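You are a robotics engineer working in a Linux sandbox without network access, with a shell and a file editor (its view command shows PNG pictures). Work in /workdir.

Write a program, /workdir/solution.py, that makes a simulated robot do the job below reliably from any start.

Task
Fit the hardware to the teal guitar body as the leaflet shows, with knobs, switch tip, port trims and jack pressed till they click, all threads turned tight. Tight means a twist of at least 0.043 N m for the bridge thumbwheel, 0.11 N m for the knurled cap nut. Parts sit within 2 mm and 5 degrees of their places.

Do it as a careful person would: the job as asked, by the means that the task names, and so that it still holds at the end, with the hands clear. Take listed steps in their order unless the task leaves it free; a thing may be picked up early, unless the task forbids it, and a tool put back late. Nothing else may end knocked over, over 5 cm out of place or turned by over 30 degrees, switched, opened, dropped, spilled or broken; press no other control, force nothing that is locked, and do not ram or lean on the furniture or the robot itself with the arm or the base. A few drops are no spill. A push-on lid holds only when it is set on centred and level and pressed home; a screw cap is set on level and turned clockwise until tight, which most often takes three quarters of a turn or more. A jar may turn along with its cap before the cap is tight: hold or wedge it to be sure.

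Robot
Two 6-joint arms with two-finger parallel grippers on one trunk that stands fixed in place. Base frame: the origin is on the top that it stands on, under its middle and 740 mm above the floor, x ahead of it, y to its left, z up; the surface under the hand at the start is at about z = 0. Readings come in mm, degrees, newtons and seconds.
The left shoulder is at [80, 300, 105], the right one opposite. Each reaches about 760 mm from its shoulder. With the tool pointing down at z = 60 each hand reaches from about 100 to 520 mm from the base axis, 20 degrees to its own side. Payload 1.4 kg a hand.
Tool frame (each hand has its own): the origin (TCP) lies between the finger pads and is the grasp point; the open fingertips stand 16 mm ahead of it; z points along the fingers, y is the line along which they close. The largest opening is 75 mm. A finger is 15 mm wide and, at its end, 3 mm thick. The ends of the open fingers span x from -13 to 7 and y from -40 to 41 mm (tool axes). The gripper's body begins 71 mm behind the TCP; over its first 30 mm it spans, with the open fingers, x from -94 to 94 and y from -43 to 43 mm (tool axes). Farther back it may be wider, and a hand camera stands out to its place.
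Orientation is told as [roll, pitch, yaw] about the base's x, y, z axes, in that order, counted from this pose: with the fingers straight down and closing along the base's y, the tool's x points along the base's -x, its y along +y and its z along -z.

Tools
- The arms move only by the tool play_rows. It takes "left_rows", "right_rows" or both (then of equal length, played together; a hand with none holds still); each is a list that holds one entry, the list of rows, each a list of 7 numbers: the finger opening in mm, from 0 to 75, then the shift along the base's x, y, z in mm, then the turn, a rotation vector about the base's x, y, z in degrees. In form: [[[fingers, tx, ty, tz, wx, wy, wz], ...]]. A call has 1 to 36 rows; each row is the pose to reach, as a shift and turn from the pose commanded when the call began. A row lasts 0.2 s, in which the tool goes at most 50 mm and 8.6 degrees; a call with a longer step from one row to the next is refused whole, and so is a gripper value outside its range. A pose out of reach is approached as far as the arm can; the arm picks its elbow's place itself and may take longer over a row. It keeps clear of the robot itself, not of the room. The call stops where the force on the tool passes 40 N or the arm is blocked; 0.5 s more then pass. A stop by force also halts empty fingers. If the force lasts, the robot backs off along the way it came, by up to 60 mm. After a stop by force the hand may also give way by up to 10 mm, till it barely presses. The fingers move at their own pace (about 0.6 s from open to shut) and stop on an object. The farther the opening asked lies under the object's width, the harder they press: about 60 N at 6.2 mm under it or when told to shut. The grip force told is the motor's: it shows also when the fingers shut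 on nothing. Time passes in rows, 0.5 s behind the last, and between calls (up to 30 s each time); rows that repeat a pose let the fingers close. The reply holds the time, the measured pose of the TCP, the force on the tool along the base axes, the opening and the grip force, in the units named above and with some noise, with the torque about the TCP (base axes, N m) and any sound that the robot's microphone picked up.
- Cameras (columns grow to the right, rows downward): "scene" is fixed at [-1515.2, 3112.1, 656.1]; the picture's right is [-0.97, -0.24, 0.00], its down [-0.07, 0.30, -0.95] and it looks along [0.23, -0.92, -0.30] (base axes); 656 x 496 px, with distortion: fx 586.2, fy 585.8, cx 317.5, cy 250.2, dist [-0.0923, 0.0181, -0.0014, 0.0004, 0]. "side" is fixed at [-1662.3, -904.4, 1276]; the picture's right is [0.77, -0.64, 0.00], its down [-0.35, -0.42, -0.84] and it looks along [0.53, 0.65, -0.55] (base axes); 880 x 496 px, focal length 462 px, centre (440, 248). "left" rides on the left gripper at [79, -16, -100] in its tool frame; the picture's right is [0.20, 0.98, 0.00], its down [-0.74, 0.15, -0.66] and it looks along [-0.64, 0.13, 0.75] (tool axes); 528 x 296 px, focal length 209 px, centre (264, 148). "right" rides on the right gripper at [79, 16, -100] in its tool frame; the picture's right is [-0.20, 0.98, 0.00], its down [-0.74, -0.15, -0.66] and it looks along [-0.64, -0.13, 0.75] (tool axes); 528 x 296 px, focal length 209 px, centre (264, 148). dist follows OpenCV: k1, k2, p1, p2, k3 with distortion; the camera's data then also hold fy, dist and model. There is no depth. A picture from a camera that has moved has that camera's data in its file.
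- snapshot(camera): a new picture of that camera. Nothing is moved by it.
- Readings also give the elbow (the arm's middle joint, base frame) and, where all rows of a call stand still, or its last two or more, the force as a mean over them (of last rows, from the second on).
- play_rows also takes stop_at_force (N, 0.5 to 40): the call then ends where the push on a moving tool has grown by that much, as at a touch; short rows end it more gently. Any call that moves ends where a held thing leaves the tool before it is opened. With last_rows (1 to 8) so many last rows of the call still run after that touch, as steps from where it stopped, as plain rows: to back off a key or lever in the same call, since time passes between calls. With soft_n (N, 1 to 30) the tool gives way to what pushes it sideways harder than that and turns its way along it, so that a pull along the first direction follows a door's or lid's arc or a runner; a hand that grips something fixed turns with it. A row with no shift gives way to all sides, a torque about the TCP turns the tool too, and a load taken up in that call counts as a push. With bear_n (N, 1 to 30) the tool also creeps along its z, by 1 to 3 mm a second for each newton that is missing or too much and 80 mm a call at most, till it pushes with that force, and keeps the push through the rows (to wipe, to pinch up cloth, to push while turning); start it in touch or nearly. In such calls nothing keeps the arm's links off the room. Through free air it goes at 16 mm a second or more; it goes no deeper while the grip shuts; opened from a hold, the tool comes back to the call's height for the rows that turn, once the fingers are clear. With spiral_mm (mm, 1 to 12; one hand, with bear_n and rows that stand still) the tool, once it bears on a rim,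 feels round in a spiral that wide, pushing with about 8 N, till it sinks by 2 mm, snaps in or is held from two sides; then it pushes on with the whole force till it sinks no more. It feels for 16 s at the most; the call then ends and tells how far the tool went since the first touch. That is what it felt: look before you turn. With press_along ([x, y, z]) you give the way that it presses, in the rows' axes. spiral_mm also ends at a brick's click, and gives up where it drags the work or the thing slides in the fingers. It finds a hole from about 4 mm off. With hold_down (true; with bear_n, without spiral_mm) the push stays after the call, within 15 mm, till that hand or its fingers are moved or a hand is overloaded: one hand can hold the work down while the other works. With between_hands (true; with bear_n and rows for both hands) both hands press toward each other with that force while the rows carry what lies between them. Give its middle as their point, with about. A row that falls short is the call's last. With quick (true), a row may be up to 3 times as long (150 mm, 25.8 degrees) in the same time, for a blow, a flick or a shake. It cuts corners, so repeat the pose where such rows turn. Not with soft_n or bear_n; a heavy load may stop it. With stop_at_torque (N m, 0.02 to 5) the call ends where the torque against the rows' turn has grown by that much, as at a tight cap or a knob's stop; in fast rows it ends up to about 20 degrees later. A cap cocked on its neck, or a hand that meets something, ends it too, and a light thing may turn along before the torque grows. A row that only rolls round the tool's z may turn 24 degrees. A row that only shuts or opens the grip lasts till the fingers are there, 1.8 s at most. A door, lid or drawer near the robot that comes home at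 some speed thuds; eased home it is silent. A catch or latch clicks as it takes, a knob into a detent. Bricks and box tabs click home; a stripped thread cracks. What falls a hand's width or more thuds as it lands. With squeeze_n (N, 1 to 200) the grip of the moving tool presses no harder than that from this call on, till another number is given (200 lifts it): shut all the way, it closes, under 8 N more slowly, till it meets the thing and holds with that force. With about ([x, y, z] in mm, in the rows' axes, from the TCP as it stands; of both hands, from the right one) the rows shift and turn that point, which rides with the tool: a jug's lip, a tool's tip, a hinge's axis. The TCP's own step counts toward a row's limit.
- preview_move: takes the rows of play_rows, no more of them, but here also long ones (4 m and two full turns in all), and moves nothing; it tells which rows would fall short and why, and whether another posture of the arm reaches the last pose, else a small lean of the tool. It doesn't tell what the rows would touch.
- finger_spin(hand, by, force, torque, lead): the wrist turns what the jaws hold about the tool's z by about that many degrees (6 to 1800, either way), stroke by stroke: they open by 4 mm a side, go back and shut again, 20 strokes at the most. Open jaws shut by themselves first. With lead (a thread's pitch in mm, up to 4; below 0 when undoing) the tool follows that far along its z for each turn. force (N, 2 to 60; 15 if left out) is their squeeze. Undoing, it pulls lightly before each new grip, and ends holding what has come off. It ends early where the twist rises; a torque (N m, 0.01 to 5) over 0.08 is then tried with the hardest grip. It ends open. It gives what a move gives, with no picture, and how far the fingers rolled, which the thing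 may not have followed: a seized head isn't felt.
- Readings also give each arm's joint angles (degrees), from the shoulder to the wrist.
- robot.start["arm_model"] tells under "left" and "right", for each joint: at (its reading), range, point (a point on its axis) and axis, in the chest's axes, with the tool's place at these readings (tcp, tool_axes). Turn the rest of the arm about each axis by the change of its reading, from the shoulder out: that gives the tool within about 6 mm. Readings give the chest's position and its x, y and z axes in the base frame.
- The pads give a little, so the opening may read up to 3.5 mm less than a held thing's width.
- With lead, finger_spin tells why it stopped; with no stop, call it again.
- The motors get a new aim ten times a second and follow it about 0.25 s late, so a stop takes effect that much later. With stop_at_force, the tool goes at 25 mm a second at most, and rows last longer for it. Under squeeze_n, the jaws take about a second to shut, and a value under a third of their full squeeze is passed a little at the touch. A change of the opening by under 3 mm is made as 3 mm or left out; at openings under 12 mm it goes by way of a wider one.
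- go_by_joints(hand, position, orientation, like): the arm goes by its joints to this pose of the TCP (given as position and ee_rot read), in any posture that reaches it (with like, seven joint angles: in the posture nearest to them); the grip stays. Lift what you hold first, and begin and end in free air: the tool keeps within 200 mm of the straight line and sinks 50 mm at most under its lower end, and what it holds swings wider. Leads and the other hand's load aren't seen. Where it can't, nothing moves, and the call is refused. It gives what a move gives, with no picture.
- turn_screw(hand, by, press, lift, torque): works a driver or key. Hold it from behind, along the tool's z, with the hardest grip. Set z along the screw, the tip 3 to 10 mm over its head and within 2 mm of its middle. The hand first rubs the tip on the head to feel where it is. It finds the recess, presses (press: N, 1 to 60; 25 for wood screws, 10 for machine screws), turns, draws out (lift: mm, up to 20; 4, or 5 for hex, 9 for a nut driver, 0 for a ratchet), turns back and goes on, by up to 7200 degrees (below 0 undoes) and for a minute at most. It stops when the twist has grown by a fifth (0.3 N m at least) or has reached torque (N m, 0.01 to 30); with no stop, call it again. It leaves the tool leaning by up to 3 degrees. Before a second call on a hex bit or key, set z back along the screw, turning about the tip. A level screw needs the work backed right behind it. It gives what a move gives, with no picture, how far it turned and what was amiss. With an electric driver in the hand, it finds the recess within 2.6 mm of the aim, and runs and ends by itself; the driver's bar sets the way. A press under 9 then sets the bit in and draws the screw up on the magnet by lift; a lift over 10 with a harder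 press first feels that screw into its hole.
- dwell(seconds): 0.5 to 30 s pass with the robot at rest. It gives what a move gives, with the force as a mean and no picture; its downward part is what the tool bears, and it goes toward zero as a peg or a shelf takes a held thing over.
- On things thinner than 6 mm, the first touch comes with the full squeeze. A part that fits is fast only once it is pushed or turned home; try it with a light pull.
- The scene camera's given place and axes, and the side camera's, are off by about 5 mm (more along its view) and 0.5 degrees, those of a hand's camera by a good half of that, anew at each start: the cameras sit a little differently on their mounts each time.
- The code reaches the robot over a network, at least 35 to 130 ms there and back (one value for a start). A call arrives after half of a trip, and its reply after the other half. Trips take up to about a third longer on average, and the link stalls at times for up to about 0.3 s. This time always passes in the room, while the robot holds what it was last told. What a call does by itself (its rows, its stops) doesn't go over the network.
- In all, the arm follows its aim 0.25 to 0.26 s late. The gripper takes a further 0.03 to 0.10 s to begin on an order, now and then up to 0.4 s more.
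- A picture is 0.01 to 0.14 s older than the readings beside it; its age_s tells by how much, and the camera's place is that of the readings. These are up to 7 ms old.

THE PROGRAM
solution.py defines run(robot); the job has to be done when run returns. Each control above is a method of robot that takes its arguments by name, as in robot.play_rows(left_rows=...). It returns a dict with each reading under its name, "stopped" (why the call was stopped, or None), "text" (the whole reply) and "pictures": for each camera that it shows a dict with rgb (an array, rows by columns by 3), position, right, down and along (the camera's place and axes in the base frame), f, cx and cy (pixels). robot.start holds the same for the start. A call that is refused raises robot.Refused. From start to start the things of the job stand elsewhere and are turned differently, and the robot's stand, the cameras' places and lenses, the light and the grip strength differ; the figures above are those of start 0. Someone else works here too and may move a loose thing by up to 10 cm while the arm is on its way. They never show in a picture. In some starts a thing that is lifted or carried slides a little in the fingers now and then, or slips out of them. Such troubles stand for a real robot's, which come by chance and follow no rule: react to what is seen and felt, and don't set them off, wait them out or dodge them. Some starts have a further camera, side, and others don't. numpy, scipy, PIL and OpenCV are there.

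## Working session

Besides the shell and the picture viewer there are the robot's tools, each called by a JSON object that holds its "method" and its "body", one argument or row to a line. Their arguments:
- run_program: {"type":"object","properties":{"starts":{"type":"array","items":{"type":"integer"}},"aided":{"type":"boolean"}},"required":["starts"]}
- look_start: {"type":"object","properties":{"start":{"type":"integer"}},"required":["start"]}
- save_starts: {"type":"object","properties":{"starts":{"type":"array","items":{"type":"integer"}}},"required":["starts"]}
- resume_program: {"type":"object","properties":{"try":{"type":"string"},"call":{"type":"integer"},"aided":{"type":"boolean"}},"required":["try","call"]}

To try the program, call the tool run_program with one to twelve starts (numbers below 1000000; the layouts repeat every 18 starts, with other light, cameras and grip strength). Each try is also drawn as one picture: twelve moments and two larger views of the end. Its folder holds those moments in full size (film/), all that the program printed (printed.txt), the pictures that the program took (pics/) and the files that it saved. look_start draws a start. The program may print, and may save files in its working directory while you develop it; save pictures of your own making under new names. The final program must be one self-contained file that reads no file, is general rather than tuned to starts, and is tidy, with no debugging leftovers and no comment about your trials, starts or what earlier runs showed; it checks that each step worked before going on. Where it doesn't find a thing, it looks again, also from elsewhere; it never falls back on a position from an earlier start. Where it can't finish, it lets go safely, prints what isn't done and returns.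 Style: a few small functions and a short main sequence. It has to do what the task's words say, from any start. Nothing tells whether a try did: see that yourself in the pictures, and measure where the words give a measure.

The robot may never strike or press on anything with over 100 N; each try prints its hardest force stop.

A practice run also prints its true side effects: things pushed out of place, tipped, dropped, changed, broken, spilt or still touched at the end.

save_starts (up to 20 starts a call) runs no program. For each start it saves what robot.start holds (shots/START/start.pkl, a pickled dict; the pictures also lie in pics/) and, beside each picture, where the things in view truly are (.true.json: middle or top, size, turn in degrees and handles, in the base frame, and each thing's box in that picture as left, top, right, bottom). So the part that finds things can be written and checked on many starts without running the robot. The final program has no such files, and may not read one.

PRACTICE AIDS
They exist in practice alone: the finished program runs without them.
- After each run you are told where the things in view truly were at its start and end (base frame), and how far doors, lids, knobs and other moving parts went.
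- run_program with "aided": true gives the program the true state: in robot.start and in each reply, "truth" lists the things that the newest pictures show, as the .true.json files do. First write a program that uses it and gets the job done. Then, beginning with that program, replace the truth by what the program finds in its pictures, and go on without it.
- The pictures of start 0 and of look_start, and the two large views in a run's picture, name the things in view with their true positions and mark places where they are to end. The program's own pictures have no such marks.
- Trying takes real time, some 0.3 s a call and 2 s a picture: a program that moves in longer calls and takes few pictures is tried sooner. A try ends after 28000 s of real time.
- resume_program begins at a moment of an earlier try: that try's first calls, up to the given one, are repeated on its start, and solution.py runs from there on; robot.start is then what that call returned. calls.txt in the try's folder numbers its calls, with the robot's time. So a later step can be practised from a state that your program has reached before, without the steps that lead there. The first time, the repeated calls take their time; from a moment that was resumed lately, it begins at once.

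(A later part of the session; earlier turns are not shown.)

```bash
cd /workdir && cat src/p8b_skills.py
```

```text
# ------------------------------------------------------------------------------------ looking closely

def see_load(arm, view):
    """Learns from a picture how the part sits in the fingers; once that was felt, only a clear slip counts."""
    model, frame = [(arm.load.kind.shape, arm.part)], arm.tool @ flat(z=10)
    firm = (0.01,) * 6 if arm.load.felt else (1.5, 0.4, 0.15, 0.3, 0.3, 0.5)
    match = fit(view, model, frame, firm, (3, 2, 1.5, 1.5))
    note('load', arm.load.felt, match.support, match.count, twist(inv(frame) @ match.move @ frame))  # dev
    slides = 0.3, [flat(z=-drop) for drop in (0, 4)]
    swings = 6, [frame @ pose(turn=(0, angle, 0)) @ inv(frame) for angle in (0, 8, -8)]
    for swing, starts in (slides, swings) if arm.load.kind.radius > 12 else (slides,):
        slip = max((fit(view, model, frame, (3, 0.4, 3, swing / 8, swing, swing / 8), (6, 4, 3, 2, 1.5), start)
                    for start in starts), key=lambda slip: slip.support)
        shown = norm(np.subtract(*[view.project(carry(found.move @ arm.part, arm.load.kind.points)) for found in (slip, match)]))
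        if slip.support > max(1.15 * match.support + 0.04, 0.4) and shown.mean() > 1.2:
            note('SLIP', match.support, slip.support, twist(inv(frame) @ slip.move @ frame))  # dev
            match, arm.load.felt = slip, False
    if match.support > 0.3:
        arm.load.hold = inv(arm.tool) @ match.move @ arm.part


def locate(cell, view, thing):
    """Finds how a mounted part lies in the play of its seat."""
    over = [other for other in cell.scene.group(thing.place) if other.kind is not BODY and other.pose[2, 3] > thing.pose[2, 3] + 1]
    match = fit(view.behind(model_of(over)), model_of([thing]), thing.pose, (0.7, 0.7, 0.01, 0.01, 0.01, 0.7), (3, 2, 1.5, 1.5))
    note('locate', thing.kind.name, match.support, match.count, step_to(thing.pose, match.move @ thing.pose))  # dev
    if match.support > 0.35 and match.count > 40:
        thing.offset = inv(thing.place.pose) @ match.move @ thing.pose


def focus(cell, arm, thing, point):
    """Looks closely at a thing; from then on the arm's poses near a point count from what the picture shows."""
    for again in (False, True):
        view = cell.look(arm)[0] if again else arm.view()
        own = cell.scene.without(view, thing.place)
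        if arm.load:
            see_load(arm, view)
            own = own.behind([(arm.load.kind.shape, arm.part)])
        spread = (1.5, 1.5, 1, 0.2, 0.2, 0.3) if thing.rest is None else (3, 3, 0.4, 0.12, 0.12, 1)
        match = fit(own, model_of(cell.scene.group(thing.place)), flat(*point), spread, (5, 3, 2, 1.5))
        note('focus', match.support, match.count, step_to(flat(*point), match.move @ flat(*point)))  # dev
        if match.support > 0.35:
            arm.correction = inv(match.move) @ arm.correction
            own.camera = view.camera = arm.camera
            dump(cell, arm, view)  # dev
            return own
    cell.scene.remove([thing] if thing.rest else [])
    raise Trouble(f'the {thing.kind.name} is not where it was')


# ------------------------------------------------------------------------------------ handling

SQUEEZE = 60


def approach(cell, arm, thing, stance, gap):
    """Brings the empty hand to just above a thing, and gives two views of it; stance is the tool's pose in the thing's frame."""
    def above(height):
        return arm.gauge.frames(arm.above(arm.gauge.joints_for(thing.pose @ stance), height))[-1, 0]

    arm.opening, planned = gap, thing.pose
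    top = carry(planned, thing.kind.points)[:, 2].max() + 5 - carry(planned @ stance, finger_points(0))[:, 2].min()
    cell.travel(arm, arm.gauge.joints_for(above(top + 38))[0])
    view, seen = cell.look(arm)
    if thing.rest and not (thing.place in seen and thing in cell.scene.things):
        cell.scene.remove(cell.scene.group(thing.place))
        raise Trouble(f'the {thing.kind.name} is gone')
    if norm(step_to(planned, thing.pose)[:3]) > 14:
        raise Trouble(f'the {thing.kind.name} was moved')
    joints = arm.gauge.joints_for(thing.pose @ stance)
    if thing.rest and min(arm.clearances(cell.terrain(arm, thing), joints, gap - 4)[:2]) < -2.5:
        arm.shunned.append(joints[0])
        raise Trouble(f'something is in the way of the {thing.kind.name}')
    arm.check(arm.reach(above(top)))
    close_view = focus(cell, arm, thing, thing.pose[:3, 3])
    arm.settle(above(top), 1.3)
    return view, close_view


def shows_relief(view, kind, level):
    """Whether the top of a bar or pickup shows the relief of its upper side."""
    relief = 0
    for x in (9.5, -9.5) if kind in (BLACK, SILVER) else (0,):
        lines = grid((x - 2, x, x + 2), np.linspace(-0.68, 0.68, 60) * kind.radius, [kind.height - 1])
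        pixels = view.project(carry(level, lines)).reshape(3, 60, 2)
        profile = np.where(view.shows(pixels).all(0), sample(view.colour, pixels)[..., 0].mean(0), np.nan)
        relief = np.nanmax([relief, *abs(profile[4:] - 2 * profile[2:-2] + profile[:-4])])
    note('RELIEF', kind.name, relief)  # dev
    return relief > 0.2


def shows_bore(view, kind, level):
    """Whether the top of a round part is much darker in its middle than around that."""
    middle, around = (np.median(view.at(view.colour, view.project(carry(level, drum(0, 0, radius, [kind.height], None).points)))[:, 0])
                      for radius in (1, 5))
    note('BORE', kind.name, around - middle)  # dev
    return around - middle > 0.35


def check_side_up(thing, views):
    """Some fallen parts have much the same outline either way up."""
    kind, level = thing.kind, thing.pose @ inv(thing.rest.pose)
    if kind is NUT:
        upright = thing.rest is UPRIGHTS[NUT] and not shows_bore(views[-1], kind, level)
    else:
        upright = any(shows_relief(view, kind, level) for view in views)
    right, wrong = [UPRIGHTS[kind], FLIPPED[kind]][::1 if upright else -1]
    if thing.rest is wrong:
        thing.offset, thing.rest, thing.upset = inv(thing.place.pose) @ level @ right.pose, right, True
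        raise Trouble(f'the {kind.name} lies the other way up')


def grasp(arm, kind, width):
    arm.grip(0, squeeze_n=SQUEEZE)
    note('gripped', arm.gap, width, arm.force)  # dev
    if not width - 4 < arm.gap < width + 1.5:
        raise Trouble(f'the fingers did not close well on the {kind.name}')


def pick(cell, plan):
    arm, thing, stance, load = plan.arm, plan.thing, plan.stance, plan.load
    views = approach(cell, arm, thing, stance, plan.gap)
    if thing.kind in cell.fallen and thing.kind in FLIPPED:
        check_side_up(thing, views)
    try:
        arm.check(arm.reach(thing.pose @ stance, 5))
        arm.settle(thing.pose @ stance, 1, 2)
    except Trouble:
        arm.shunned.append(arm.joints)
        raise
    note('at grasp', step_to(arm.tool, thing.pose @ stance))  # dev
    hold = inv(arm.tool) @ thing.pose @ stance @ load.hold
    hold[1, 3] = load.hold[1, 3]
    cell.scene.remove([thing])
    grasp(arm, thing.kind, load.width)
    cell.scene.take(thing)
    arm.load = Load(load.rest, hold, load.width)
    arm.lift(45)


def release(arm, by=9):
    load, arm.load = arm.load, None
    arm.grip(opened(load.width, by), squeeze_n=200)


def put_down(cell, arm, target):
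    """Puts the held part on the bench; where it is not to lie level there, it is let topple and the hand draws back."""
    rest, tool = UPRIGHTS[arm.load.kind] if tilt_of(target) < 6 else arm.load.rest, target @ inv(arm.load.hold)
    cell.travel(arm, arm.above(arm.gauge.joints_for(tool), 40))
    see_load(arm, cell.look(arm)[0])
    if tilt_of(target @ inv(rest.pose)) < 12:
        arm.check(arm.reach(flat(z=4) @ target @ inv(arm.load.hold)))
        arm.rise(arm.push(14) - 1)
        level = arm.part @ inv(rest.pose)
        cell.scene.things += things_at(rest, flat(*level[:2, 3], 0, yaw_of(level)))
        release(arm)
    else:
        arm.check(arm.reach(flat(z=2) @ tool, 8))
        release(arm, 75)
        with suppress(Trouble):
            arm.reach(flat(z=8) @ tool @ flat(z=-45), 8)
    note('put down', target[:3, 3], tilt_of(target), arm.force)  # dev
    arm.lift(50)


def free_hand(cell, arm):
    """After a mishap: puts aside what the hand still holds, and takes it up and away."""
    if arm.load and arm.gap < arm.load.width - 4:
        arm.load = None
    elif not arm.load and arm.opening == 0 and arm.gap > 3:
        arm.grip(opened(arm.gap, 9), squeeze_n=200)
    for _ in range(3):
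        with suppress(Trouble):
            if arm not in cell.parked and min(arm.clearances(cell.terrain(arm), arm.joints, arm.gap)[:2]) < 25:
                arm.lift(35)
            if arm.load:
                put_down(cell, arm, plan_aside(cell, arm))
            return
    if arm.load:
        release(arm)


def recover(cell, trouble):
    """Frees the hands after a mishap, and notes a part that has slipped out."""
    print(f'Mishap: {trouble}.')
    for arm in cell.arms:
        load = arm.load
        free_hand(cell, arm)
        if load and cell.scene.lacking(load.kind):
            cell.fallen.add(load.kind)


def shove(cell, thing):
    """Pushes a part that the fingers cannot get around into the open."""
    arm, tool, shift = plan_shove(cell, thing)
    stance = inv(thing.pose) @ tool
    approach(cell, arm, thing, stance, 0)
    arm.check(arm.reach(thing.pose @ stance, 5))
    cell.scene.remove([thing])
    for share in (1, 0.9):
        arm.check(arm.reach(pose(share * shift) @ thing.pose @ stance, 5))
    arm.lift(50)


def sweep_out(cell, arm, thing, target):
    """Slides the held ring in beside a thing, sweeps that along with it and puts the ring aside."""
    def tool_at(along, inward):
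        return pose(thing.pose[:3, 3] + along * push + inward * run_up) @ offset @ inv(arm.load.hold)

    offset, signs = pose(-thing.pose[:3, 3]) @ target, np.sign(carry(inv(target), thing.pose[:3, 3]))
    push, run_up = SWEEP * signs[0] * target[:3, 0], RUN_UP * signs[1] * target[:3, 1]
    cell.travel(arm, arm.above(arm.gauge.joints_for(tool_at(0, 0)), 30))
    cell.look(arm)
    for height in (10, 0):
        with suppress(Trouble):   # the ring may hide the thing
            focus(cell, arm, thing, thing.pose[:3, 3])
        arm.check(arm.reach(flat(z=height) @ tool_at(0, 0)))
    note('SWEEP', step_to(tool_at(0, 0), arm.tool), push)  # dev
    cell.scene.remove([thing])
    cell.scene.things += things_at(thing.rest, pose(0.95 * push) @ thing.pose)
    for along, inward in ((0, 1), (1, 1), (0.93, 0)):
        arm.check(arm.reach(tool_at(along, inward), 6))
    arm.lift(45)
    cell.look(arm)
    put_down(cell, arm, plan_aside(cell, arm))


def gather(cell):
    """Sweeps out the small parts that lie where no hand can go, while there still is a loose ring to do that with."""
    mishaps = 0
    for _ in range(6):
        stranded = [thing for kind in (KNOB, SMALL_TRIM) for thing in cell.scene.loose(kind) if cost_to_take(cell, thing) >= NO_WAY]
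        if not stranded or mishaps == 3:
            return
        try:
            cell.search(RING, cell.body.pose)
            plan = plan_sweep(cell, stranded[0])
            note('PLAN', 'pickup ring', plan.arm.name, plan.cost, plan.direct, 180 - tilt_of(plan.target @ inv(plan.load.hold)), plan.thing.pose[:2, 3], plan.target[:3, 3])  # dev
            pick(cell, plan)
            if plan.direct:
                sweep_out(cell, plan.arm, stranded[0], plan.target)
            else:
                put_down(cell, plan.arm, plan.target)
        except Trouble as trouble:
            mishaps += 1
            recover(cell, trouble)
            cell.look_around(stranded[0].pose, 130)


def inspect(cell, arm, thing):
    """Looks at a mounted part from where the hand is; tells whether it shows, and is down in its seat."""
    view = focus(cell, arm, cell.body, thing.pose[:3, 3])
    match = fit(view, model_of([thing]), thing.pose, (0.5, 0.5, 4, 4, 4, 0.7), (7, 5, 3, 2, 1.5))
    high = np.max(carry(match.move @ thing.pose, thing.kind.points)[:, 2] - carry(thing.pose, thing.kind.points)[:, 2])
    note('INSPECT', thing.kind.name, match.support, match.count, high, step_to(thing.pose, match.move @ thing.pose))  # dev
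    if high < 2.5:
        locate(cell, view, thing)
    return match.support > 0.42 and high < 3.5


def tap(cell, thing, most):
    """Presses on a mounted part with the shut fingers; gives the arm."""
    top = thing.pose @ flat(z=thing.kind.height)
    arm, tool = plan_tap(cell, top)
    stance = inv(thing.pose) @ flat(z=8) @ tool
    note('TAP', thing.kind.name, arm.name, 180 - tilt_of(tool))  # dev
    approach(cell, arm, thing, stance, 0)
    arm.settle(flat(z=3) @ thing.pose @ stance, 0.8, 2)
    arm.rise(arm.push(16) - 1)
    arm.press(top[:3, 3], most)
    arm.lift(30)
    return arm


# ------------------------------------------------------------------------------------ fitting

@dataclass(eq=False)
class Seat:
    """Where a part goes on its host, and by which sort of fitting.

    In mm above that, it meets the host at entry, is surely in below inside, and is let go at release.
    """
    kind: Kind
    host: 'Seat'
    offset: np.ndarray
    entry: float
    inside: float
    fitting: type
    release: float = 0


class Fitting:
    """The work on a part that only has to rest in its seat; offset is the seat as that part has to be turned."""
    deepest = -np.inf

    def __init__(self, cell, arm, seat, host, offset):
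        self.cell, self.arm, self.seat, self.host, self.offset = cell, arm, seat, host, offset
        self.rim, self.lag, self.tries, self.thing = seat.entry, 0, iter(range(18)), None
        self.clicks = cell.clicks

    @property
    def goal(self):
        return self.host.pose @ self.offset

    @property
    def height(self):
        return self.arm.part[2, 3] - self.goal[2, 3]

    @property
    def to_go(self):
        """The height of the part above its seat, counted from where the rim was felt."""
        return self.height - self.rim + self.seat.entry

    @property
    def clicked(self):
        return self.cell.clicks > self.clicks

    def tool_at(self, shift):
        return pose(shift) @ self.goal @ inv(self.arm.load.hold)

    def focus(self):
        view = focus(self.cell, self.arm, self.host, self.goal[:3, 3])
        if self.host.kind is not BODY:
            locate(self.cell, view, self.host)

    def arrive(self):
        arm = self.arm
        self.cell.travel(arm, arm.above(arm.gauge.joints_for(self.tool_at((0, 0, self.seat.entry))), 30))
        self.cell.look(arm)
        self.focus()

    def lower(self, aside, start, floor):
        """Lines the part up at a height, by pictures, and lowers it lightly till it is held up."""
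        for _ in range(2):
            self.arm.settle(self.tool_at((*aside, start)), 0.6, 2)
            self.focus()
            miss = step_to(self.arm.tool, self.tool_at((*aside, start)))
            note('line', miss)  # dev
            if norm(miss * (1, 1, 0.2, 0.5, 0.5, 0.7)) < 0.45:
                break
        else:
            self.arm.settle(self.tool_at((*aside, start)), 0.45, 1)
        self.lag = self.arm.push(self.height - floor)
        self.focus()

    def ease(self, height):
        """Takes the command back to this height above where the part is."""
        self.arm.rise(self.lag + height)
        self.lag = max(-height, 0)

    def feel_rim(self):
        """Rests the part beside its seat: the rim's height shows how far from the camera the part is."""
        arm, kind = self.arm, self.seat.kind
        across = (arm.tool[:2, 1] if kind.turns == ROUND else self.goal[:2, 0])
        self.lower(across / norm(across) * min(4.3, 0.62 * kind.points[:, 0].max()), self.seat.entry + 6, self.seat.entry - 6)
        error, ray = self.height - self.seat.entry, arm.part[:3, 3] - arm.camera[:3, 3]
        ray /= norm(ray)
        note('PROBE', kind.name, error, ray, step_to(self.goal, arm.part), arm.force)  # dev
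        if abs(error) < 5:
            arm.load.hold = inv(arm.tool) @ pose(-error * ray * ray[2] / (ray[2] ** 2 + 0.035)) @ arm.part
            self.rim = self.height
        arm.load.felt = True
        self.ease(self.seat.entry + 3 - self.height)

    def wiggle(self, size):
        """Rocks a part that hangs halfway in, under a light push, so that it slides off what holds it up."""
        self.ease(-1.8)
        before, phase = self.height, np.linspace(0, 2 * np.pi, 31)[1:]
        sway = size * np.c_[np.sin(5 * phase), np.sin(2 * phase), np.zeros(30)] @ self.goal[:3, :3].T
        self.arm.check(self.arm.play(np.c_[sway, np.zeros((30, 2)), 0.3 * size * np.sin(3 * phase)]))
        self.lag = self.arm.push(self.height - self.seat.release + 3, self.lag + self.height - before)
        self.focus()
        note('WIGGLE', size, before, self.height, step_to(self.goal, self.arm.part))  # dev

    def next_aim(self, misses):
        """Where the seat most likely is after the aims and tool poses that missed it, less how the hand strays."""
        spots = raised_to(grid(*[np.linspace(-3, 3, 25)] * 2), 0)
        chances, stray = (1 + norm(spots / (0.6, 0.9, 1)) ** 2) ** -2.5, np.zeros(2)
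        spots = carry(flat(yaw=yaw_of(self.arm.camera)), spots)[:, :2]
        for aim, tool in misses:
            landed = step_to(self.goal, self.goal @ tool @ self.arm.load.hold)[:2]
            chances *= 1 - 0.8 * np.exp(-(norm(spots - landed) / 0.7) ** 2)
            stray += (landed - aim).clip(-2, 2) / (len(misses) + 1)
        return spots[cv2.GaussianBlur(chances.reshape(25, 25), (0, 0), 1.6).argmax()] - stray

    def insert(self):
        """Feels the part into its seat: where it is held up, it is lifted and tried a little beside."""
        arm, seat, misses = self.arm, self.seat, []
        for count in self.tries:
            if count:
                self.ease(self.rim + 3 - self.height)
            if count % 6 == 0 or not arm.load.felt:
                misses *= arm.load.felt
                self.feel_rim()
            aim = self.next_aim(misses)
            self.lower(aim, self.rim + 3, seat.release - 3)
            misses.append((aim, inv(self.goal) @ arm.tool))
            note('TRY', seat.kind.name, count, aim, step_to(self.goal, arm.part), self.rim, arm.force)  # dev
            for size in (3, 5):
                if seat.inside <= self.to_go < seat.entry - 2.3 and not self.clicked:
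                    self.wiggle(size)
            if self.to_go < self.deepest:   # then the rim was mistaken
                self.rim, arm.load.felt = seat.entry + 3, False
            elif self.to_go < seat.inside or self.clicked:
                return
        raise Misfit(f'the {seat.kind.name} did not go in')

    def set_in(self):
        self.insert()
        self.ease(-1)

    def mount(self):
        """Notes the part as a thing on the body."""
        kind = self.seat.kind
        self.thing = Thing(kind, self.host.place, inv(self.host.place.pose) @ self.goal, None, seated(kind, self.goal))
        self.cell.scene.things.append(self.thing)
        self.cell.fitted[self.seat] = self

    def let_go(self):
        release(self.arm)
        self.mount()
        self.arm.lift(32)

    def secure(self):
        """Makes sure of the part once it is let go; tells whether that is confirmed."""
        if inspect(self.cell, self.arm, self.thing):
            return True
        self.cell.look_at(self.arm, near(self.thing.pose, 50))
        if not inspect(self.cell, self.arm, self.thing):
            self.arm = tap(self.cell, self.thing, 10)
        return inspect(self.cell, self.arm, self.thing)


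class PushFit(Fitting):
    """A part that clicks home: it is pressed in the grip where the fingers have room for that, else with their tips."""

    def set_in(self):
        super().set_in()
        while not (self.seat.release or self.clicked):
            self.arm.press(self.arm.part[:3, 3], 22)
            self.lag = 0
            self.focus()
            note('PRESSED', self.to_go, self.clicked)  # dev
            if self.clicked or self.to_go < 3.5:
                break
            super().set_in()

    def secure(self):
        for most in (27, 32):
            inspect(self.cell, self.arm, self.thing)
            if self.clicked:
                return True
            self.arm = tap(self.cell, self.thing, most)
        inspect(self.cell, self.arm, self.thing)
        return self.clicked


class Thread(Fitting):
    """A nut: so many turns take it down its thread of 1 mm pitch, and it is ended with this twist."""
    NUTS = {NUT: (6.2, 0.155), WHEEL: (3, 0.1)}
    turned = 0

    @property
    def deepest(self):
        return self.NUTS[self.seat.kind][0] - 1.6

    def set_in(self):
        """Sets the nut on and gives it a first turn, as far as the arm has room."""
        self.insert()
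        self.ease(-2)
        arm, axis = self.arm, flat(*self.goal[:3, 3])
        tools = np.array([axis @ flat(yaw=-angle) @ inv(axis) @ arm.tool for angle in range(0, 121, STRIDE)])
        joints = arm.gauge.joints_for(inv(arm.correction) @ tools)
        fingers, palm, _ = arm.clearances(self.cell.terrain(arm), joints, arm.load.width + 9, loaded=False)
        count = np.argmin(np.r_[(arm.gauge.room(joints) > 4) & (fingers > -1.5) & (palm > 5), False])
        if count > 2:
            arm.check(arm.pass_through(tools[1:count]))
            self.turned = (count - 1) * STRIDE / 360

    def secure(self):
        """Turns the nut down, stroke by stroke, till it resists twice in a row."""
        cell, thing, (turns, torque) = self.cell, self.thing, self.NUTS[self.seat.kind]
        arm, tools = plan_stroke(cell, thing)
        note('RANGE', arm.name, self.turned * 360, len(tools) * STRIDE, 180 - tilt_of(tools[0]))  # dev
        tools, width, reached, tight = inv(thing.pose) @ tools, thing.kind.grips[0].width, 0, 0
        approach(cell, arm, thing, flat(z=turns) @ tools[0], opened(width, 9))
        for _ in range(int(2 * turns * 360 / STRIDE / len(tools)) + 4):
            stroke = flat(z=max(turns - self.turned, 0)) @ thing.pose @ tools
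            if reached > 1:
                arm.check(arm.pass_through(flat(z=3) @ stroke[reached - 1::-1]))
            arm.settle(stroke[0], 0.9, 3)
            grasp(arm, thing.kind, width)
            free = arm.moment[2]
            stopped = arm.pass_through(stroke[1:], stop_at_torque=torque)['stopped']
            reached = np.argmin(norm(twist(inv(stroke) @ arm.tool)))
            self.turned += reached * STRIDE / 360
            tight = (tight + 1) * (self.turned > 0.7 * turns and bool(stopped or arm.moment[2] - free > torque))
            note('STROKE', self.turned * 360, free, arm.moment[2], arm.gap, arm.force, stopped, tight)  # dev
            arm.grip(opened(width, 9))
            if tight == 2:
                break
        arm.lift(32)
        inspect(cell, arm, thing)
        return tight == 2


def adopt(cell, seat, host):
    """Mounts a part that has fallen into its seat; tells whether there is one."""
    for thing in cell.scene.loose(seat.kind):
        miss = step_to(host.pose @ seat.offset, thing.pose)
        if norm(miss[:2]) < 3 and abs(miss[2]) < seat.inside + 2 and tilt_of(thing.pose) < 5:
            cell.scene.remove([thing])
            seat.fitting(cell, min(cell.arms, key=lambda arm: arm in cell.parked), seat, host, seat.offset).mount()
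    return seat in cell.fitted


def plan_fetch(cell, seat, host):
    """The next move of a part for a seat; an upset one goes first."""
    goals, loose = turned(flat(z=seat.release) @ host.pose @ seat.offset, seat.kind.turns), cell.scene.loose(seat.kind)
    plans = [plan_righting(cell, thing) for thing in loose if thing.upset] or [
        plan_move(cell, [thing for thing in loose if thing.rest is rest], goals, seat.entry - seat.release + 16)
        for rest in dict.fromkeys(thing.rest for thing in loose)]
    plan = min(plans, key=lambda plan: plan.cost)
    note('PLAN', seat.kind.name, plan.arm.name, plan.cost, plan.direct, 180 - tilt_of(plan.thing.pose @ plan.stance), 180 - tilt_of(plan.target @ inv(plan.load.hold)), plan.thing.pose[:3, 3], plan.gap, tilt_of(plan.thing.pose), tilt_of(plan.target))  # dev
    return plan


def carry_out(cell, plan, seat, host):
    """Makes a planned move; gives the pose near which the part then is."""
    if plan.cost >= NO_WAY:
        cell.look_around(plan.thing.pose, 130)
        if plan.thing in cell.scene.things and cost_to_take(cell, plan.thing) >= NO_WAY:
            shove(cell, plan.thing)
        return plan.thing.pose
    offset = flat(z=-seat.release) @ inv(host.pose) @ plan.target   # before new looks refine the host's pose
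    pick(cell, plan)
    if plan.direct:
        fitting = seat.fitting(cell, plan.arm, seat, host, offset)
        fitting.arrive()
        fitting.set_in()
        fitting.let_go()
    else:
        put_down(cell, plan.arm, plan.target)
    return plan.target


def bring(cell, seat):
    """Brings a part to its seat, trying again after a mishap."""
    host, last, patience = cell.fitted[seat.host].thing if seat.host else cell.body, cell.body.pose, 16
    while seat not in cell.fitted:
        if patience <= 0:
            raise Trouble(f'the {seat.kind.name} could not be fitted')
        cell.search(seat.kind, last, [inv(cell.body.pose) @ host.pose @ seat.offset])
        if not adopt(cell, seat, host):
            plan = plan_fetch(cell, seat, host)
            patience -= 1 if plan.cost < NO_WAY else 3
            try:
                last = carry_out(cell, plan, seat, host)
            except Trouble as trouble:
                last, patience = plan.arm.tool, patience - trouble.weight
                recover(cell, trouble)


def make_fast(cell, fitting):
    for _ in range(3):
        try:
            return fitting.secure()
        except Trouble as trouble:
            recover(cell, trouble)
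    return False


def strayed(cell, fitting):
    """Tells whether a part that was taken for mounted turns up outside its seat; it then counts as loose again."""
    seat = fitting.seat
    cell.scene.remove([fitting.thing])
    cell.hunt(seat.kind, fitting.goal, [inv(cell.body.pose) @ fitting.goal])
    if cell.scene.lacking(seat.kind):
        fitting.mount()
        return False
    del cell.fitted[seat]
    cell.fallen.add(seat.kind)
    return not adopt(cell, seat, fitting.host)


def fit_part(cell, seat):
    """Fits a part; tells whether it is confirmed to be fast."""
    for _ in range(3):
        bring(cell, seat)
        if make_fast(cell, cell.fitted[seat]):
            return True
        if not strayed(cell, cell.fitted[seat]):
            return False
    raise Trouble(f'the {seat.kind.name} does not stay in its seat')
```

```bash
cd /workdir && ls runs/036_start144/pics | head -8; ls runs/036_start144/pics | tail -30; cat dev/o2.py; cat dev/t90.py; ls shots | tr '\n' ' '; ls runs | grep -E "start(0|18|36|54|72|90|108|126)$"
```

```text
000_left.json
000_left.png
000_right.json
000_right.png
000_scene.json
000_scene.png
000_side.json
000_side.png
932_right.json
932_right.png
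941_right.json
941_right.png
945_right.json
945_right.png
949_left.json
949_left.png
951_left.json
951_left.png
959_left.json
959_left.png
960_left.json
960_left.png
963_left.json
963_left.png
965_left.json
965_left.png
972_left.json
972_left.png
976_left.json
976_left.png
978_left.json
978_left.png
989_left.json
989_left.png
993_left.json
993_left.png
998_right.json
998_right.png
"""o2.py run kind half calls... : raw and overlaid crops about a kind"""
import sys; sys.path.insert(0,'/workdir/dev')
from env import *
R=Run(sys.argv[1]); half=float(sys.argv[3]); ims=[]
centre=np.array(eval(sys.argv[2]),float)
for c in sys.argv[4:]:
    d=[d for d in R.dumps if d['call']<=int(c)][-1]; v=R.view(d); m=R.model(d)
    for mm in (None,):
        im=overlay(v,mm,centre,half,390,gamma=0.8); im=cv2.resize(im,(390,390)); cv2.putText(im,f"{d['call']}",(4,20),0,0.6,(255,0,255),2); ims.append(im)
ims+=[ims[0]*0]*(-len(ims)%4)
cv2.imwrite('/workdir/tmp/v.png',np.vstack([np.hstack(ims[k:k+4]) for k in range(0,len(ims),4)])[:,:,::-1])
import sys; sys.path.insert(0,'/workdir/dev')
from env import *
from t72 import things_of,seats_of
import re
for dd in sorted(glob.glob('/workdir/runs/035*'))[int(sys.argv[1])::2]:
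    R=Run(os.path.basename(dd)); L=open(dd+'/log.txt').read().split('\n')
    for i,l in enumerate(L):
        m=re.match(r'(\d+) DROP (.*pickup) \S+ \[(.*?)\]',l)
        if not m: continue
        p=next((k for k in range(i,len(L)) if ' put down' in L[k] or 'Mishap' in L[k]),None)
        if p is None or 'Mishap' in L[p]: continue
        h=next((k for k in range(p,len(L)) if ' TRUTH' in L[k]),None)
        if h is None: continue
        c0,c1=int(L[p].split()[0]),int(L[h].split()[0]); kind=KINDS[m[2]]; w=np.array(m[3].split(),float); H=None; n=0; t0=time.time()
        for d in [d for d in R.dumps if c0<d['call']<=c1 and not d['load']][-9:]:
            if not H: sc=Scene([]); sc.things=things_of(d,kind,w); H=Hunt(sc,kind,flat(*w),[])
            H.add(R.view(d)); n+=1
            if H.merit>0.6: break
        f=H.best; print(dd[-3:],kind.name,n,'m%.2f'%H.merit,carry(f.pose,(0,0,11)).round(),'tilt',tilt_of(f.pose).round(),'rest',RESTS.index(f.rest),L[h].split('pickup')[1],'%.0fs'%(time.time()-t0),flush=True)
0 1 10 11 12 13 14 15 16 17 2 3 4 5 6 7 8 9 003_start0
010_start0
011_start0
012_start0
013_start0
016_start0
018_start18
019_start0
019_start18
021_start0
022_start36
022_start54
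022_start72
023_start54
024_start54
025_start54
026_start90
029_start108
030_start108
034_start126
035_start126
```

```bash
cd /workdir && cat dev/env.py; cat src/p7_cell.py; cat runs/036_start144/pics/003_*.json; grep -n "SWEEP\|Mishap\|PLAN pickup ring\|SHOVE" runs/034_start126/log.txt runs/030_start108/log.txt runs/029_start108/log.txt | head -40
```

```text
"""offline environment: execs the sources with the dev wrapper"""
import sys,glob,pickle,os,time
sys.path.insert(0,'/workdir/dev')
for _f in sorted(glob.glob(os.environ.get('SRC','/workdir/src')+'/p*.py')): exec(compile(open(_f).read(),_f,'exec'))
RESUME_FILE,RESUME_CALL=None,0
exec(compile(open('/workdir/dev/wrap.py').read(),'/workdir/dev/wrap.py','exec'))
from util import mont
import builtins
np.set_printoptions(precision=2,suppress=True,linewidth=220)
KINDS={k.name:k for k in list(globals().values()) if isinstance(k,Kind)}
TXT=_TXT
def rundir(run): return sorted(glob.glob(f'/workdir/runs/{run}*' if '_' not in run else f'/workdir/runs/{run}'))[0]
class Run:
    def __init__(s,run):
        s.dir=rundir(run); s.base,s.log,s.dumps=pickle.load(open(s.dir+'/log.pkl','rb'))
    def reply(s,call): return s.log[call-s.base][2]
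    def picture(s,call,cam=None):
        r=s.reply(call); cam=cam or list(r['pictures'])[0]; p=dict(r['pictures'][cam])
        if not hasattr(s,'files'):
            fs=sorted(glob.glob(f'{s.dir}/pics/*_left.png')+glob.glob(f'{s.dir}/pics/*_right.png'),key=lambda f:int(os.path.basename(f).split('_')[0]))
            s.files=dict(zip([i+s.base for i,l in enumerate(s.log) if l[0]=='snapshot'][::-1],fs[::-1]))
        f=[s.files.get(call,f'{s.dir}/pics/000_{cam}.png')]
        p['rgb']=np.ascontiguousarray(cv2.imread(f[0])[:,:,::-1]); return p
    def dump(s,call): return [d for d in s.dumps if d['call']==call][-1]
    def view(s,d):
        v=View(s.picture(d['call']),d['camera']).behind([(hand_shape(d['gap']),d['tool'])],2); v.balance(np.array([4.75,0,0])); return v
    def model(s,d):
        m=[(KINDS[n].shape if lv is None else sunk(KINDS[n].shape,lv),T) for n,T,_,lv in sorted(d['things'],key=lambda t:t[0]=='guitar body' or -t[1][2,3]-KINDS[t[0]].height)]
        return ([(KINDS[d['load'][0]].shape,d['tool']@d['load'][1])] if d['load'] else [])+m
    def cell(s,call=None):
        f=sorted(glob.glob(s.dir+'/ck*.pkl'))[-1] if call is None else f'{s.dir}/ck{call:04d}.pkl'
        return restore(f,None)
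class Fake:
    """ideal kinematic robot; pictures from a given run's start"""
    class Refused(Exception): pass
    def __init__(s,start): s.start=start; s.r=dict(start)
    def play_rows(s,**k):
        for h in SHOULDERS:
            if h+'_rows' in k:
                T0=read_pose(s.r,h); last=T0; assert len(k[h+'_rows'][0])<=36
                for row in k[h+'_rows'][0]:
                    T=stepped(T0,np.array(row[1:])); d=step_to(last,T); last=T
                    assert norm(d[:3])<50 and norm(d[3:])<8.6,d
                s.r=dict(s.r); s.r[h+'_position']=T[:3,3]; s.r[h+'_ee_rot']=Rotation.from_matrix((T@inv(DOWN))[:3,:3]).as_euler('xyz',degrees=True); s.r[h+'_finger_gap']=row[0]
        s.r['stopped']=None; return s.r
    def snapshot(s,camera): return s.start
class Replay:
    class Refused(Exception): pass
    def __init__(s,R,at=None):
        s.R=R; s.i=R.base if at is None else at
        s.start=dict(R.reply(s.i)); s.start['pictures']={c:R.picture(s.i,c) for c in s.start['pictures'] if c in SHOULDERS}
        _STATE['base']=s.i; _LOG[:]=[None]
    def __getattr__(s,name):
        def call(**k):
            s.i+=1; _LOG.append(None)
            if s.i-s.R.base>=len(s.R.log): raise EOFError
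            n,kk,r=s.R.log[s.i-s.R.base]; assert n==name,(s.i,n,name)
            r=dict(r); r['pictures']={c:s.R.picture(s.i,c) for c in r['pictures']}; return r
        return call
def overlay(view,model,centre=None,half=40,size=300,scale=1,gamma=1):
    im=(255*(np.clip(view.rgb,0,255)/255)**gamma).astype(np.uint8)
    if centre is None: x0,y0,x1,y1=0,0,im.shape[1],im.shape[0]
    else:
        c=view.project(np.array(centre,float)); hp=max(int(half*view.f/max(view.depth(centre),30)),6); scale=size/(2*hp)
        x0,y0=int(c[0])-hp,int(c[1])-hp;x1,y1=x0+2*hp,y0+2*hp
    M=np.array([[scale,0,-(x0-0.5)*scale-0.5],[0,scale,-(y0-0.5)*scale-0.5]])
    out=cv2.warpAffine(im,M,(int(round((x1-x0)*scale)),int(round((y1-y0)*scale))),flags=cv2.INTER_CUBIC)
    if model:
        P,px,N,t=view.edges(model,spacing=max(5/scale,0.8))
        for (u,v),tt in zip(px,t): cv2.circle(out,(int((u-x0)*scale*8-4),int((v-y0)*scale*8-4)),5,[(255,0,255),(255,0,0),(0,255,0),(0,128,255),(255,255,0),(0,255,255)][tt],-1,cv2.LINE_AA,3)
    return out
SHORT={'open black pickup':'black pickup','covered silver pickup':'silver pickup','pickup ring':'pickup ring','gold bridge':'bridge','silver tailpiece':'tailpiece','control panel':'control panel','black knob':'knob','bridge thumbwheel':'thumbwheel','knurled cap nut':'cap nut','amber switch tip':'switch tip','jack socket':'jack','large port trim':'large port trim','small port trim':'small port trim','teal guitar body':'guitar body','peg board':'peg board'}
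def truth_of(R,upto=10**9):
    out=[]
    for i,(n,k,r) in enumerate(R.log[:upto]):
        for t in r.get('truth') or []:
            if t['name'] in SHORT and 'centre' in t and not any(u['k']==SHORT[t['name']] and norm(np.subtract(u['centre'],t['centre']))<6 for u in out): out.append(dict(t,k=SHORT[t['name']]))
    return out
def reprocess(R,upto=10**9,each=None):
    rp=Replay(R); cell=Cell(rp); TXT.clear()
    for i,(n,k,r) in enumerate(R.log[:upto]):
        if n=='play_rows':
            for a in cell.arms:
                if a.name+'_rows' in k:
                    T0=a.reading
                    for row in k[a.name+'_rows'][0][:-2]: a.went_by(solve_joints(inv(a.gauge.shoulder)@stepped(T0,np.array(row[1:]))))
                    a.take(r)
        if n=='snapshot':
            a=[a for a in cell.arms if a.name==k['camera']][0]; rp.i=i-1; _LOG[:]=[None]*i
            v,seen=cell.look(a)
            if each: each(i,cell,a,v)
    return cell
def compare(cell,truth):
    P=[];Q=[];out=[]
    def mid(t): return carry(t.pose,(8,-10.5,0) if t.kind is BODY else (0,0,t.kind.height/2))[:2]
    for t in cell.scene.things:
        c=[u for u in truth if u['k']==t.kind.name and norm(mid(t)-u['centre'][:2])<45]
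        if c: u=min(c,key=lambda u:norm(mid(t)-u['centre'][:2])); P.append(mid(t));Q.append(u['centre'][:2]);out.append(u)
        else: print('   FALSE',t.kind.name,mid(t))
    print('   missing',[(u['k'],u['centre'][:2]) for u in truth if not any(u is o for o in out)])
    P,Q=np.array(P),np.array(Q); A=cv2.estimateAffinePartial2D(P,Q,method=cv2.LMEDS)[0]; s=np.hypot(A[0,0],A[0,1]); e=norm(P@A[:,:2].T+A[:,2]-Q)
    print('   found',len(P),'of',len(truth),'shift',(Q-P).mean(0),'scale %.4f yaw %.2f'%(s,np.degrees(np.arctan2(A[1,0],A[0,0]))),'err med %.1f max %.1f'%(np.median(e),e.max()),out[e.argmax()]['k'])
__all__=[k for k in globals() if not k.startswith("__")]
def replay_from(run,ck,hook=None):
    """restores a checkpoint and replays the logged replies through resumed()-like code"""
    R=Run(run); rp=Replay(R,ck); cell=restore(f'{R.dir}/ck{ck:04d}.pkl',rp); _STATE['base']=ck; _LOG[:]=[None]
    return R,rp,cell
__all__=[k for k in globals() if not k.startswith("__")]


# ------------------------------------------------------------------------------------ looking around

SURVEY_CELLS = raised_to(grid(np.arange(40, 720, 25), np.arange(-1000, 1001, 25)), 10)


def near(T, radius):
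    return ramp(norm(SURVEY_CELLS[:, :2] - T[:2, 3]), radius + 25, radius - 25)


def outlooks(arm, count=900):
    """Tool poses from which to look around, how well each shows each cell of the bench, and how fresh it is."""
    random, tools, covers = np.random.default_rng(0), [], []
    view = View(arm.robot.start['pictures'][arm.name], arm.gauge.mount).behind([(hand_shape(12), np.eye(4))], 14)
    while len(tools) < count:
        swing, radius, z, turn, tilt, bank = random.uniform((-70, 200, 120, -100, -35, -25), (100, 520, 260, 100, 30, 25))
        base = arm.gauge.shoulder @ flat(yaw=swing * arm.side)
        tool = aimed((*carry(base, (radius, 0, 0))[:2], z), swing * arm.side + turn, tilt, bank)
        if room_in(solve_joints(inv(arm.gauge.shoulder) @ tool)) > 8:
            view.camera = tool @ arm.gauge.mount
            rays = SURVEY_CELLS - view.camera[:3, 3]
            shown = view.shows(view.project(SURVEY_CELLS), 22) & (view.depth(SURVEY_CELLS) > 50)
            tools.append(tool)
            covers.append(shown * ramp(norm(rays), 540, 260) * ramp(-rays[:, 2] / norm(rays), 0.3, 0.6))
    return np.array(tools), np.array(covers, np.float32), np.ones(count)


class Cell:
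    """Both arms and what they know of the bench. One arm works at a time, the other is parked."""

    def __init__(self, robot):
        self.arms = [Arm(robot, name) for name in SHOULDERS]
        self.scene = Scene([arm.gauge for arm in self.arms])
        self.outlooks = {arm: outlooks(arm) for arm in self.arms}
        self.unseen, self.parked, self.fitted, self.fallen = np.ones(len(SURVEY_CELLS)), set(), {}, set()

    @property
    def body(self):
        return self.scene.find(BODY)[0]

    @property
    def clicks(self):
        return sum(arm.clicks for arm in self.arms)

    def terrain(self, arm, thing=None):
        """What an arm has to keep clear of, with the other one where it is parked; an upset thing to take does not count."""
        others = [solid for other in self.parked - {arm} for solid in other.outlines()]
        return self.scene.terrain(others, thing if thing and thing.upset else None)

    def park(self, arm):
        if arm not in self.parked:
            arm.travel(self.terrain(arm), np.array([100 * arm.side, 0, 90, 70, 0, 0]))
            self.parked.add(arm)

    def travel(self, arm, joints):
        for other in self.arms:
            if other is not arm:
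                self.park(other)
        self.parked.discard(arm)
        arm.travel(self.terrain(arm), joints)

    def look(self, arm):
        """Takes a picture and learns all that it shows; gives the view and the places seen."""
        arm.correction = np.eye(4)
        view = arm.view()
        around = view.behind([(arm.load.kind.shape, arm.part)], 5) if arm.load else view
        seen = self.scene.update(arm, around)
        view.camera = arm.camera
        note('look', arm.name, arm.joints, arm.gauge.camera_doubt(arm.joints), len(seen))  # dev
        dump(self, arm, view)  # dev
        return view, seen

    def look_out(self, arm, worth, least=0):
        """Looks from an outlook that is near and worth much, and more than least; gives the view."""
        tools, covers, fresh = self.outlooks[arm]
        joints, worth = arm.gauge.joints_for(tools), worth * fresh
        order = np.argsort(-worth * np.sqrt(arm.gauge.camera_doubt(joints)[1]) / (200 + norm(joints - arm.joints)))[:200]
        clear = np.min(arm.clearances(self.terrain(arm), joints[order], 75, Terrain.WIDE), 0)
        for best in order[(clear > 55) & (arm.gauge.room(joints[order]) > 3) & (worth[order] > least)][:5]:
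            fresh[best] *= 0.2
            try:
                arm.opening = arm.opening if arm.load else 75 if len(arm.gauge.finger_sightings) < 4 else 12
                self.travel(arm, joints[best])
            except Trouble:
                continue
            view, _ = self.look(arm)
            self.unseen *= 1 - 0.95 * covers[best]
            return view
        return None

    def look_at(self, arm, wanted, least=0):
        return self.look_out(arm, self.outlooks[arm][1] @ wanted, least)

    def find_body(self):
        teal = np.zeros(len(SURVEY_CELLS))
        for arm in [self.arms[k // 3 % 2] for k in range(18)]:
            view = self.look_at(arm, (self.unseen + 0.1) * (SURVEY_CELLS[:, 0] > 150) + 20 * teal)
            if self.scene.find(BODY):
                return arm
            if view:
                pixels = view.project(SURVEY_CELLS)
                teal = np.where(view.shows(pixels), view.at(view.teal(), pixels), teal)
        raise Trouble('the guitar body was not found')

    def sweep(self, arm, wanted, least, done=lambda: False):
        """Looks over those of the wanted cells that were not seen lately."""
        for _ in range(14):
            if done() or not self.look_at(arm, self.unseen * wanted, least):
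                break

    def study_islands(self, done, around, radius):
        """Looks at each unexplained patch within a radius so that all of it is in the picture."""
        tried = np.zeros((0, 2))
        while not done() and len(tried) < 16:
            choices = []
            for island in self.scene.islands():
                tries = (norm(tried - island.mean(0)) < 50).sum()
                wanted = (norm(SURVEY_CELLS[:, None, :2] - island).min(1) < 20) & (near(around, radius + 40) > 0)
                for arm in self.arms if tries < 3 and wanted.any() else []:
                    worth = self.outlooks[arm][1][:, wanted].min(1)
                    urge = worth.max() * min(len(island), 12) * 0.3 ** tries * (1 if arm in self.parked else 2)
                    choices.append((urge, arm, worth, island.mean(0)))
            if not choices:
                break
            _, arm, worth, middle = max(choices, key=lambda choice: choice[0])
            note('island', middle, worth.max())  # dev
            tried = np.vstack([tried, middle])
            self.look_out(arm, worth ** 2)

    def survey(self):
        """Finds the body, gauges each arm by it, and looks the bench over."""
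        first = self.find_body()
        self.unseen[:] = 1
        for arm in sorted(self.arms, key=lambda arm: arm is not first):
            for _ in range(10):
                if sum(sighting[0] is self.body.place for sighting in arm.gauge.sightings) < 5:
                    self.look_at(arm, near(self.body.pose, 130))
            self.sweep(arm, near(self.body.pose, 680) * (0.2 + 0.8 * (SURVEY_CELLS[:, 1] * arm.side > 0)), 5)
        self.study_islands(lambda: not any(map(self.scene.lacking, STOCK)), self.body.pose, 900)

    def look_around(self, around, radius, done=lambda: False):
        """Looks anew at the bench within a radius of a pose, and at its unexplained patches."""
        self.unseen[:] = 1
        for arm in sorted(self.arms, key=lambda arm: (arm in self.parked, -arm.side * around[1, 3])):
            self.sweep(arm, near(around, radius), 4, done)
        self.study_islands(done, around, radius)

    def hunt(self, kind, around, seats):
        """Looks from several sides for a part that has fallen near a pose."""
        hunt = Hunt(self.scene, kind, around, seats)
        for count in range(9):
            wanted = near(hunt.best.pose, 40) if hunt.best and count % 3 else near(around, 70 + 15 * count)
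            arm = max(self.arms, key=lambda arm: (self.outlooks[arm][1] @ wanted).max() * (1 if arm in self.parked else 1.2))
            if view := self.look_at(arm, wanted):
                hunt.add(view)
            if hunt.merit > 0.6:
                break
        note('HUNT', kind.name, count, hunt.merit, *(hunt.best and (hunt.best.pose[:3, 3], tilt_of(hunt.best.pose), tilt_of(hunt.best.rest.pose), hunt.best.upset) or ()))  # dev
        if hunt.merit > 0.3:
            self.scene.remove([thing for thing in self.scene.things if thing.rest and thing not in hunt.known and clash(thing, hunt.best)])
            self.scene.things += [hunt.best] * self.scene.lacking(kind)

    def search(self, kind, around, seats=()):
        """Makes sure that a loose thing of a kind is known: if none is, looks in ever wider circles around a pose."""
        for radius in (130, 330, 1500):
            if kind in self.fallen and self.scene.lacking(kind) and radius < 1500:
                self.hunt(kind, around, seats)
            if not self.scene.loose(kind):
                self.look_around(around, radius, lambda: bool(self.scene.loose(kind)))
            if self.scene.loose(kind):
                return
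            self.fallen.add(kind)
        raise Trouble(f'no {kind.name} was found')
runs/034_start126/log.txt:224:86 PLAN pickup ring right 249.6 False 0.00 [278.4 -616.8] [168.0 -648.0 0.00]
runs/034_start126/log.txt:237:104 PLAN pickup ring right 224.6 True 20.0 [168.0 -649.3] [20.1 117.0 3.01]
runs/034_start126/log.txt:251:118 SWEEP [0.03 0.44 0.05 0.06 -0.10 0.07] [79.9 3.42 -0.00]
runs/034_start126/log.txt:322:178 PRINT Mishap: the silver pickup is not where it was.
runs/034_start126/log.txt:421:253 PLAN pickup ring right 52.5 True 14.0 14.0 [549.3 -405.3 -0.00] 59 0.00 0.00
runs/034_start126/log.txt:472:294 PLAN pickup ring right 180.0 False 0.00 0.00 [203.1 -286.3 0.02] 23 0.00 0.00
runs/034_start126/log.txt:488:310 PLAN pickup ring right 0.00 True 0.00 0.00 [168.0 -612.2 0.00] 59 0.00 0.00
runs/030_start108/log.txt:1:84 PLAN pickup ring right 205.2 False 0.00 [279.9 -613.7] [132.0 -108.0 0.00]
runs/030_start108/log.txt:15:103 PLAN pickup ring left 201.9 True 20.0 [131.9 -108.2] [13.8 121.7 3.00]
runs/030_start108/log.txt:30:121 SWEEP [0.21 0.39 0.22 0.15 0.00 0.13] [79.9 -3.17 -0.00]
runs/029_start108/log.txt:215:84 PLAN pickup ring right 205.2 False 0.00 [279.9 -613.7] [132.0 -108.0 0.00]
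runs/029_start108/log.txt:229:105 PLAN pickup ring left 201.9 True 20.0 [131.8 -108.8] [13.8 121.7 3.00]
runs/029_start108/log.txt:242:119 PRINT Mishap: the knob is not where it was.
runs/029_start108/log.txt:268:131 PRINT Mishap: a knob is out of reach.
runs/029_start108/log.txt:293:137 PRINT Mishap: a knob is out of reach.
runs/029_start108/log.txt:327:152 PRINT Mishap: the right arm was stopped: stopped in row 5 (right hand): the held thing left the tool; the commanded pose is now the measured one.
runs/029_start108/log.txt:456:240 PLAN pickup ring right 53.3 True 14.0 14.0 [550.1 -403.4 0.05] 59 0.00 0.00
runs/029_start108/log.txt:511:286 PLAN pickup ring left 97.4 False 7.00 7.00 [95.2 112.5 0.12] 59 0.00 0.00
runs/029_start108/log.txt:525:307 PLAN pickup ring right 0.00 True 0.00 0.00 [130.0 -109.6 0.00] 59 0.00 0.00
runs/029_start108/log.txt:1344:1151 SHOVE knob 1000000.0 ()
runs/029_start108/log.txt:1345:1151 PRINT Mishap: the knob is out of reach.
runs/029_start108/log.txt:1362:1160 SHOVE knob 1000000.0 ()
runs/029_start108/log.txt:1363:1160 PRINT Mishap: the knob is out of reach.
runs/029_start108/log.txt:1382:1175 SHOVE knob 1000000.0 ()
runs/029_start108/log.txt:1383:1175 PRINT Mishap: the knob is out of reach.
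runs/029_start108/log.txt:1405:1183 SHOVE knob 1000000.0 ()
runs/029_start108/log.txt:1406:1183 PRINT Mishap: the knob is out of reach.
runs/029_start108/log.txt:1416:1189 SHOVE knob 1000000.0 ()
runs/029_start108/log.txt:1417:1189 PRINT Mishap: the knob is out of reach.
runs/029_start108/log.txt:1432:1201 SHOVE knob 1000000.0 ()
runs/029_start108/log.txt:1433:1201 PRINT Mishap: the knob is out of reach.cat: 'runs/036_start144/pics/003_*.json': No such file or directory
```

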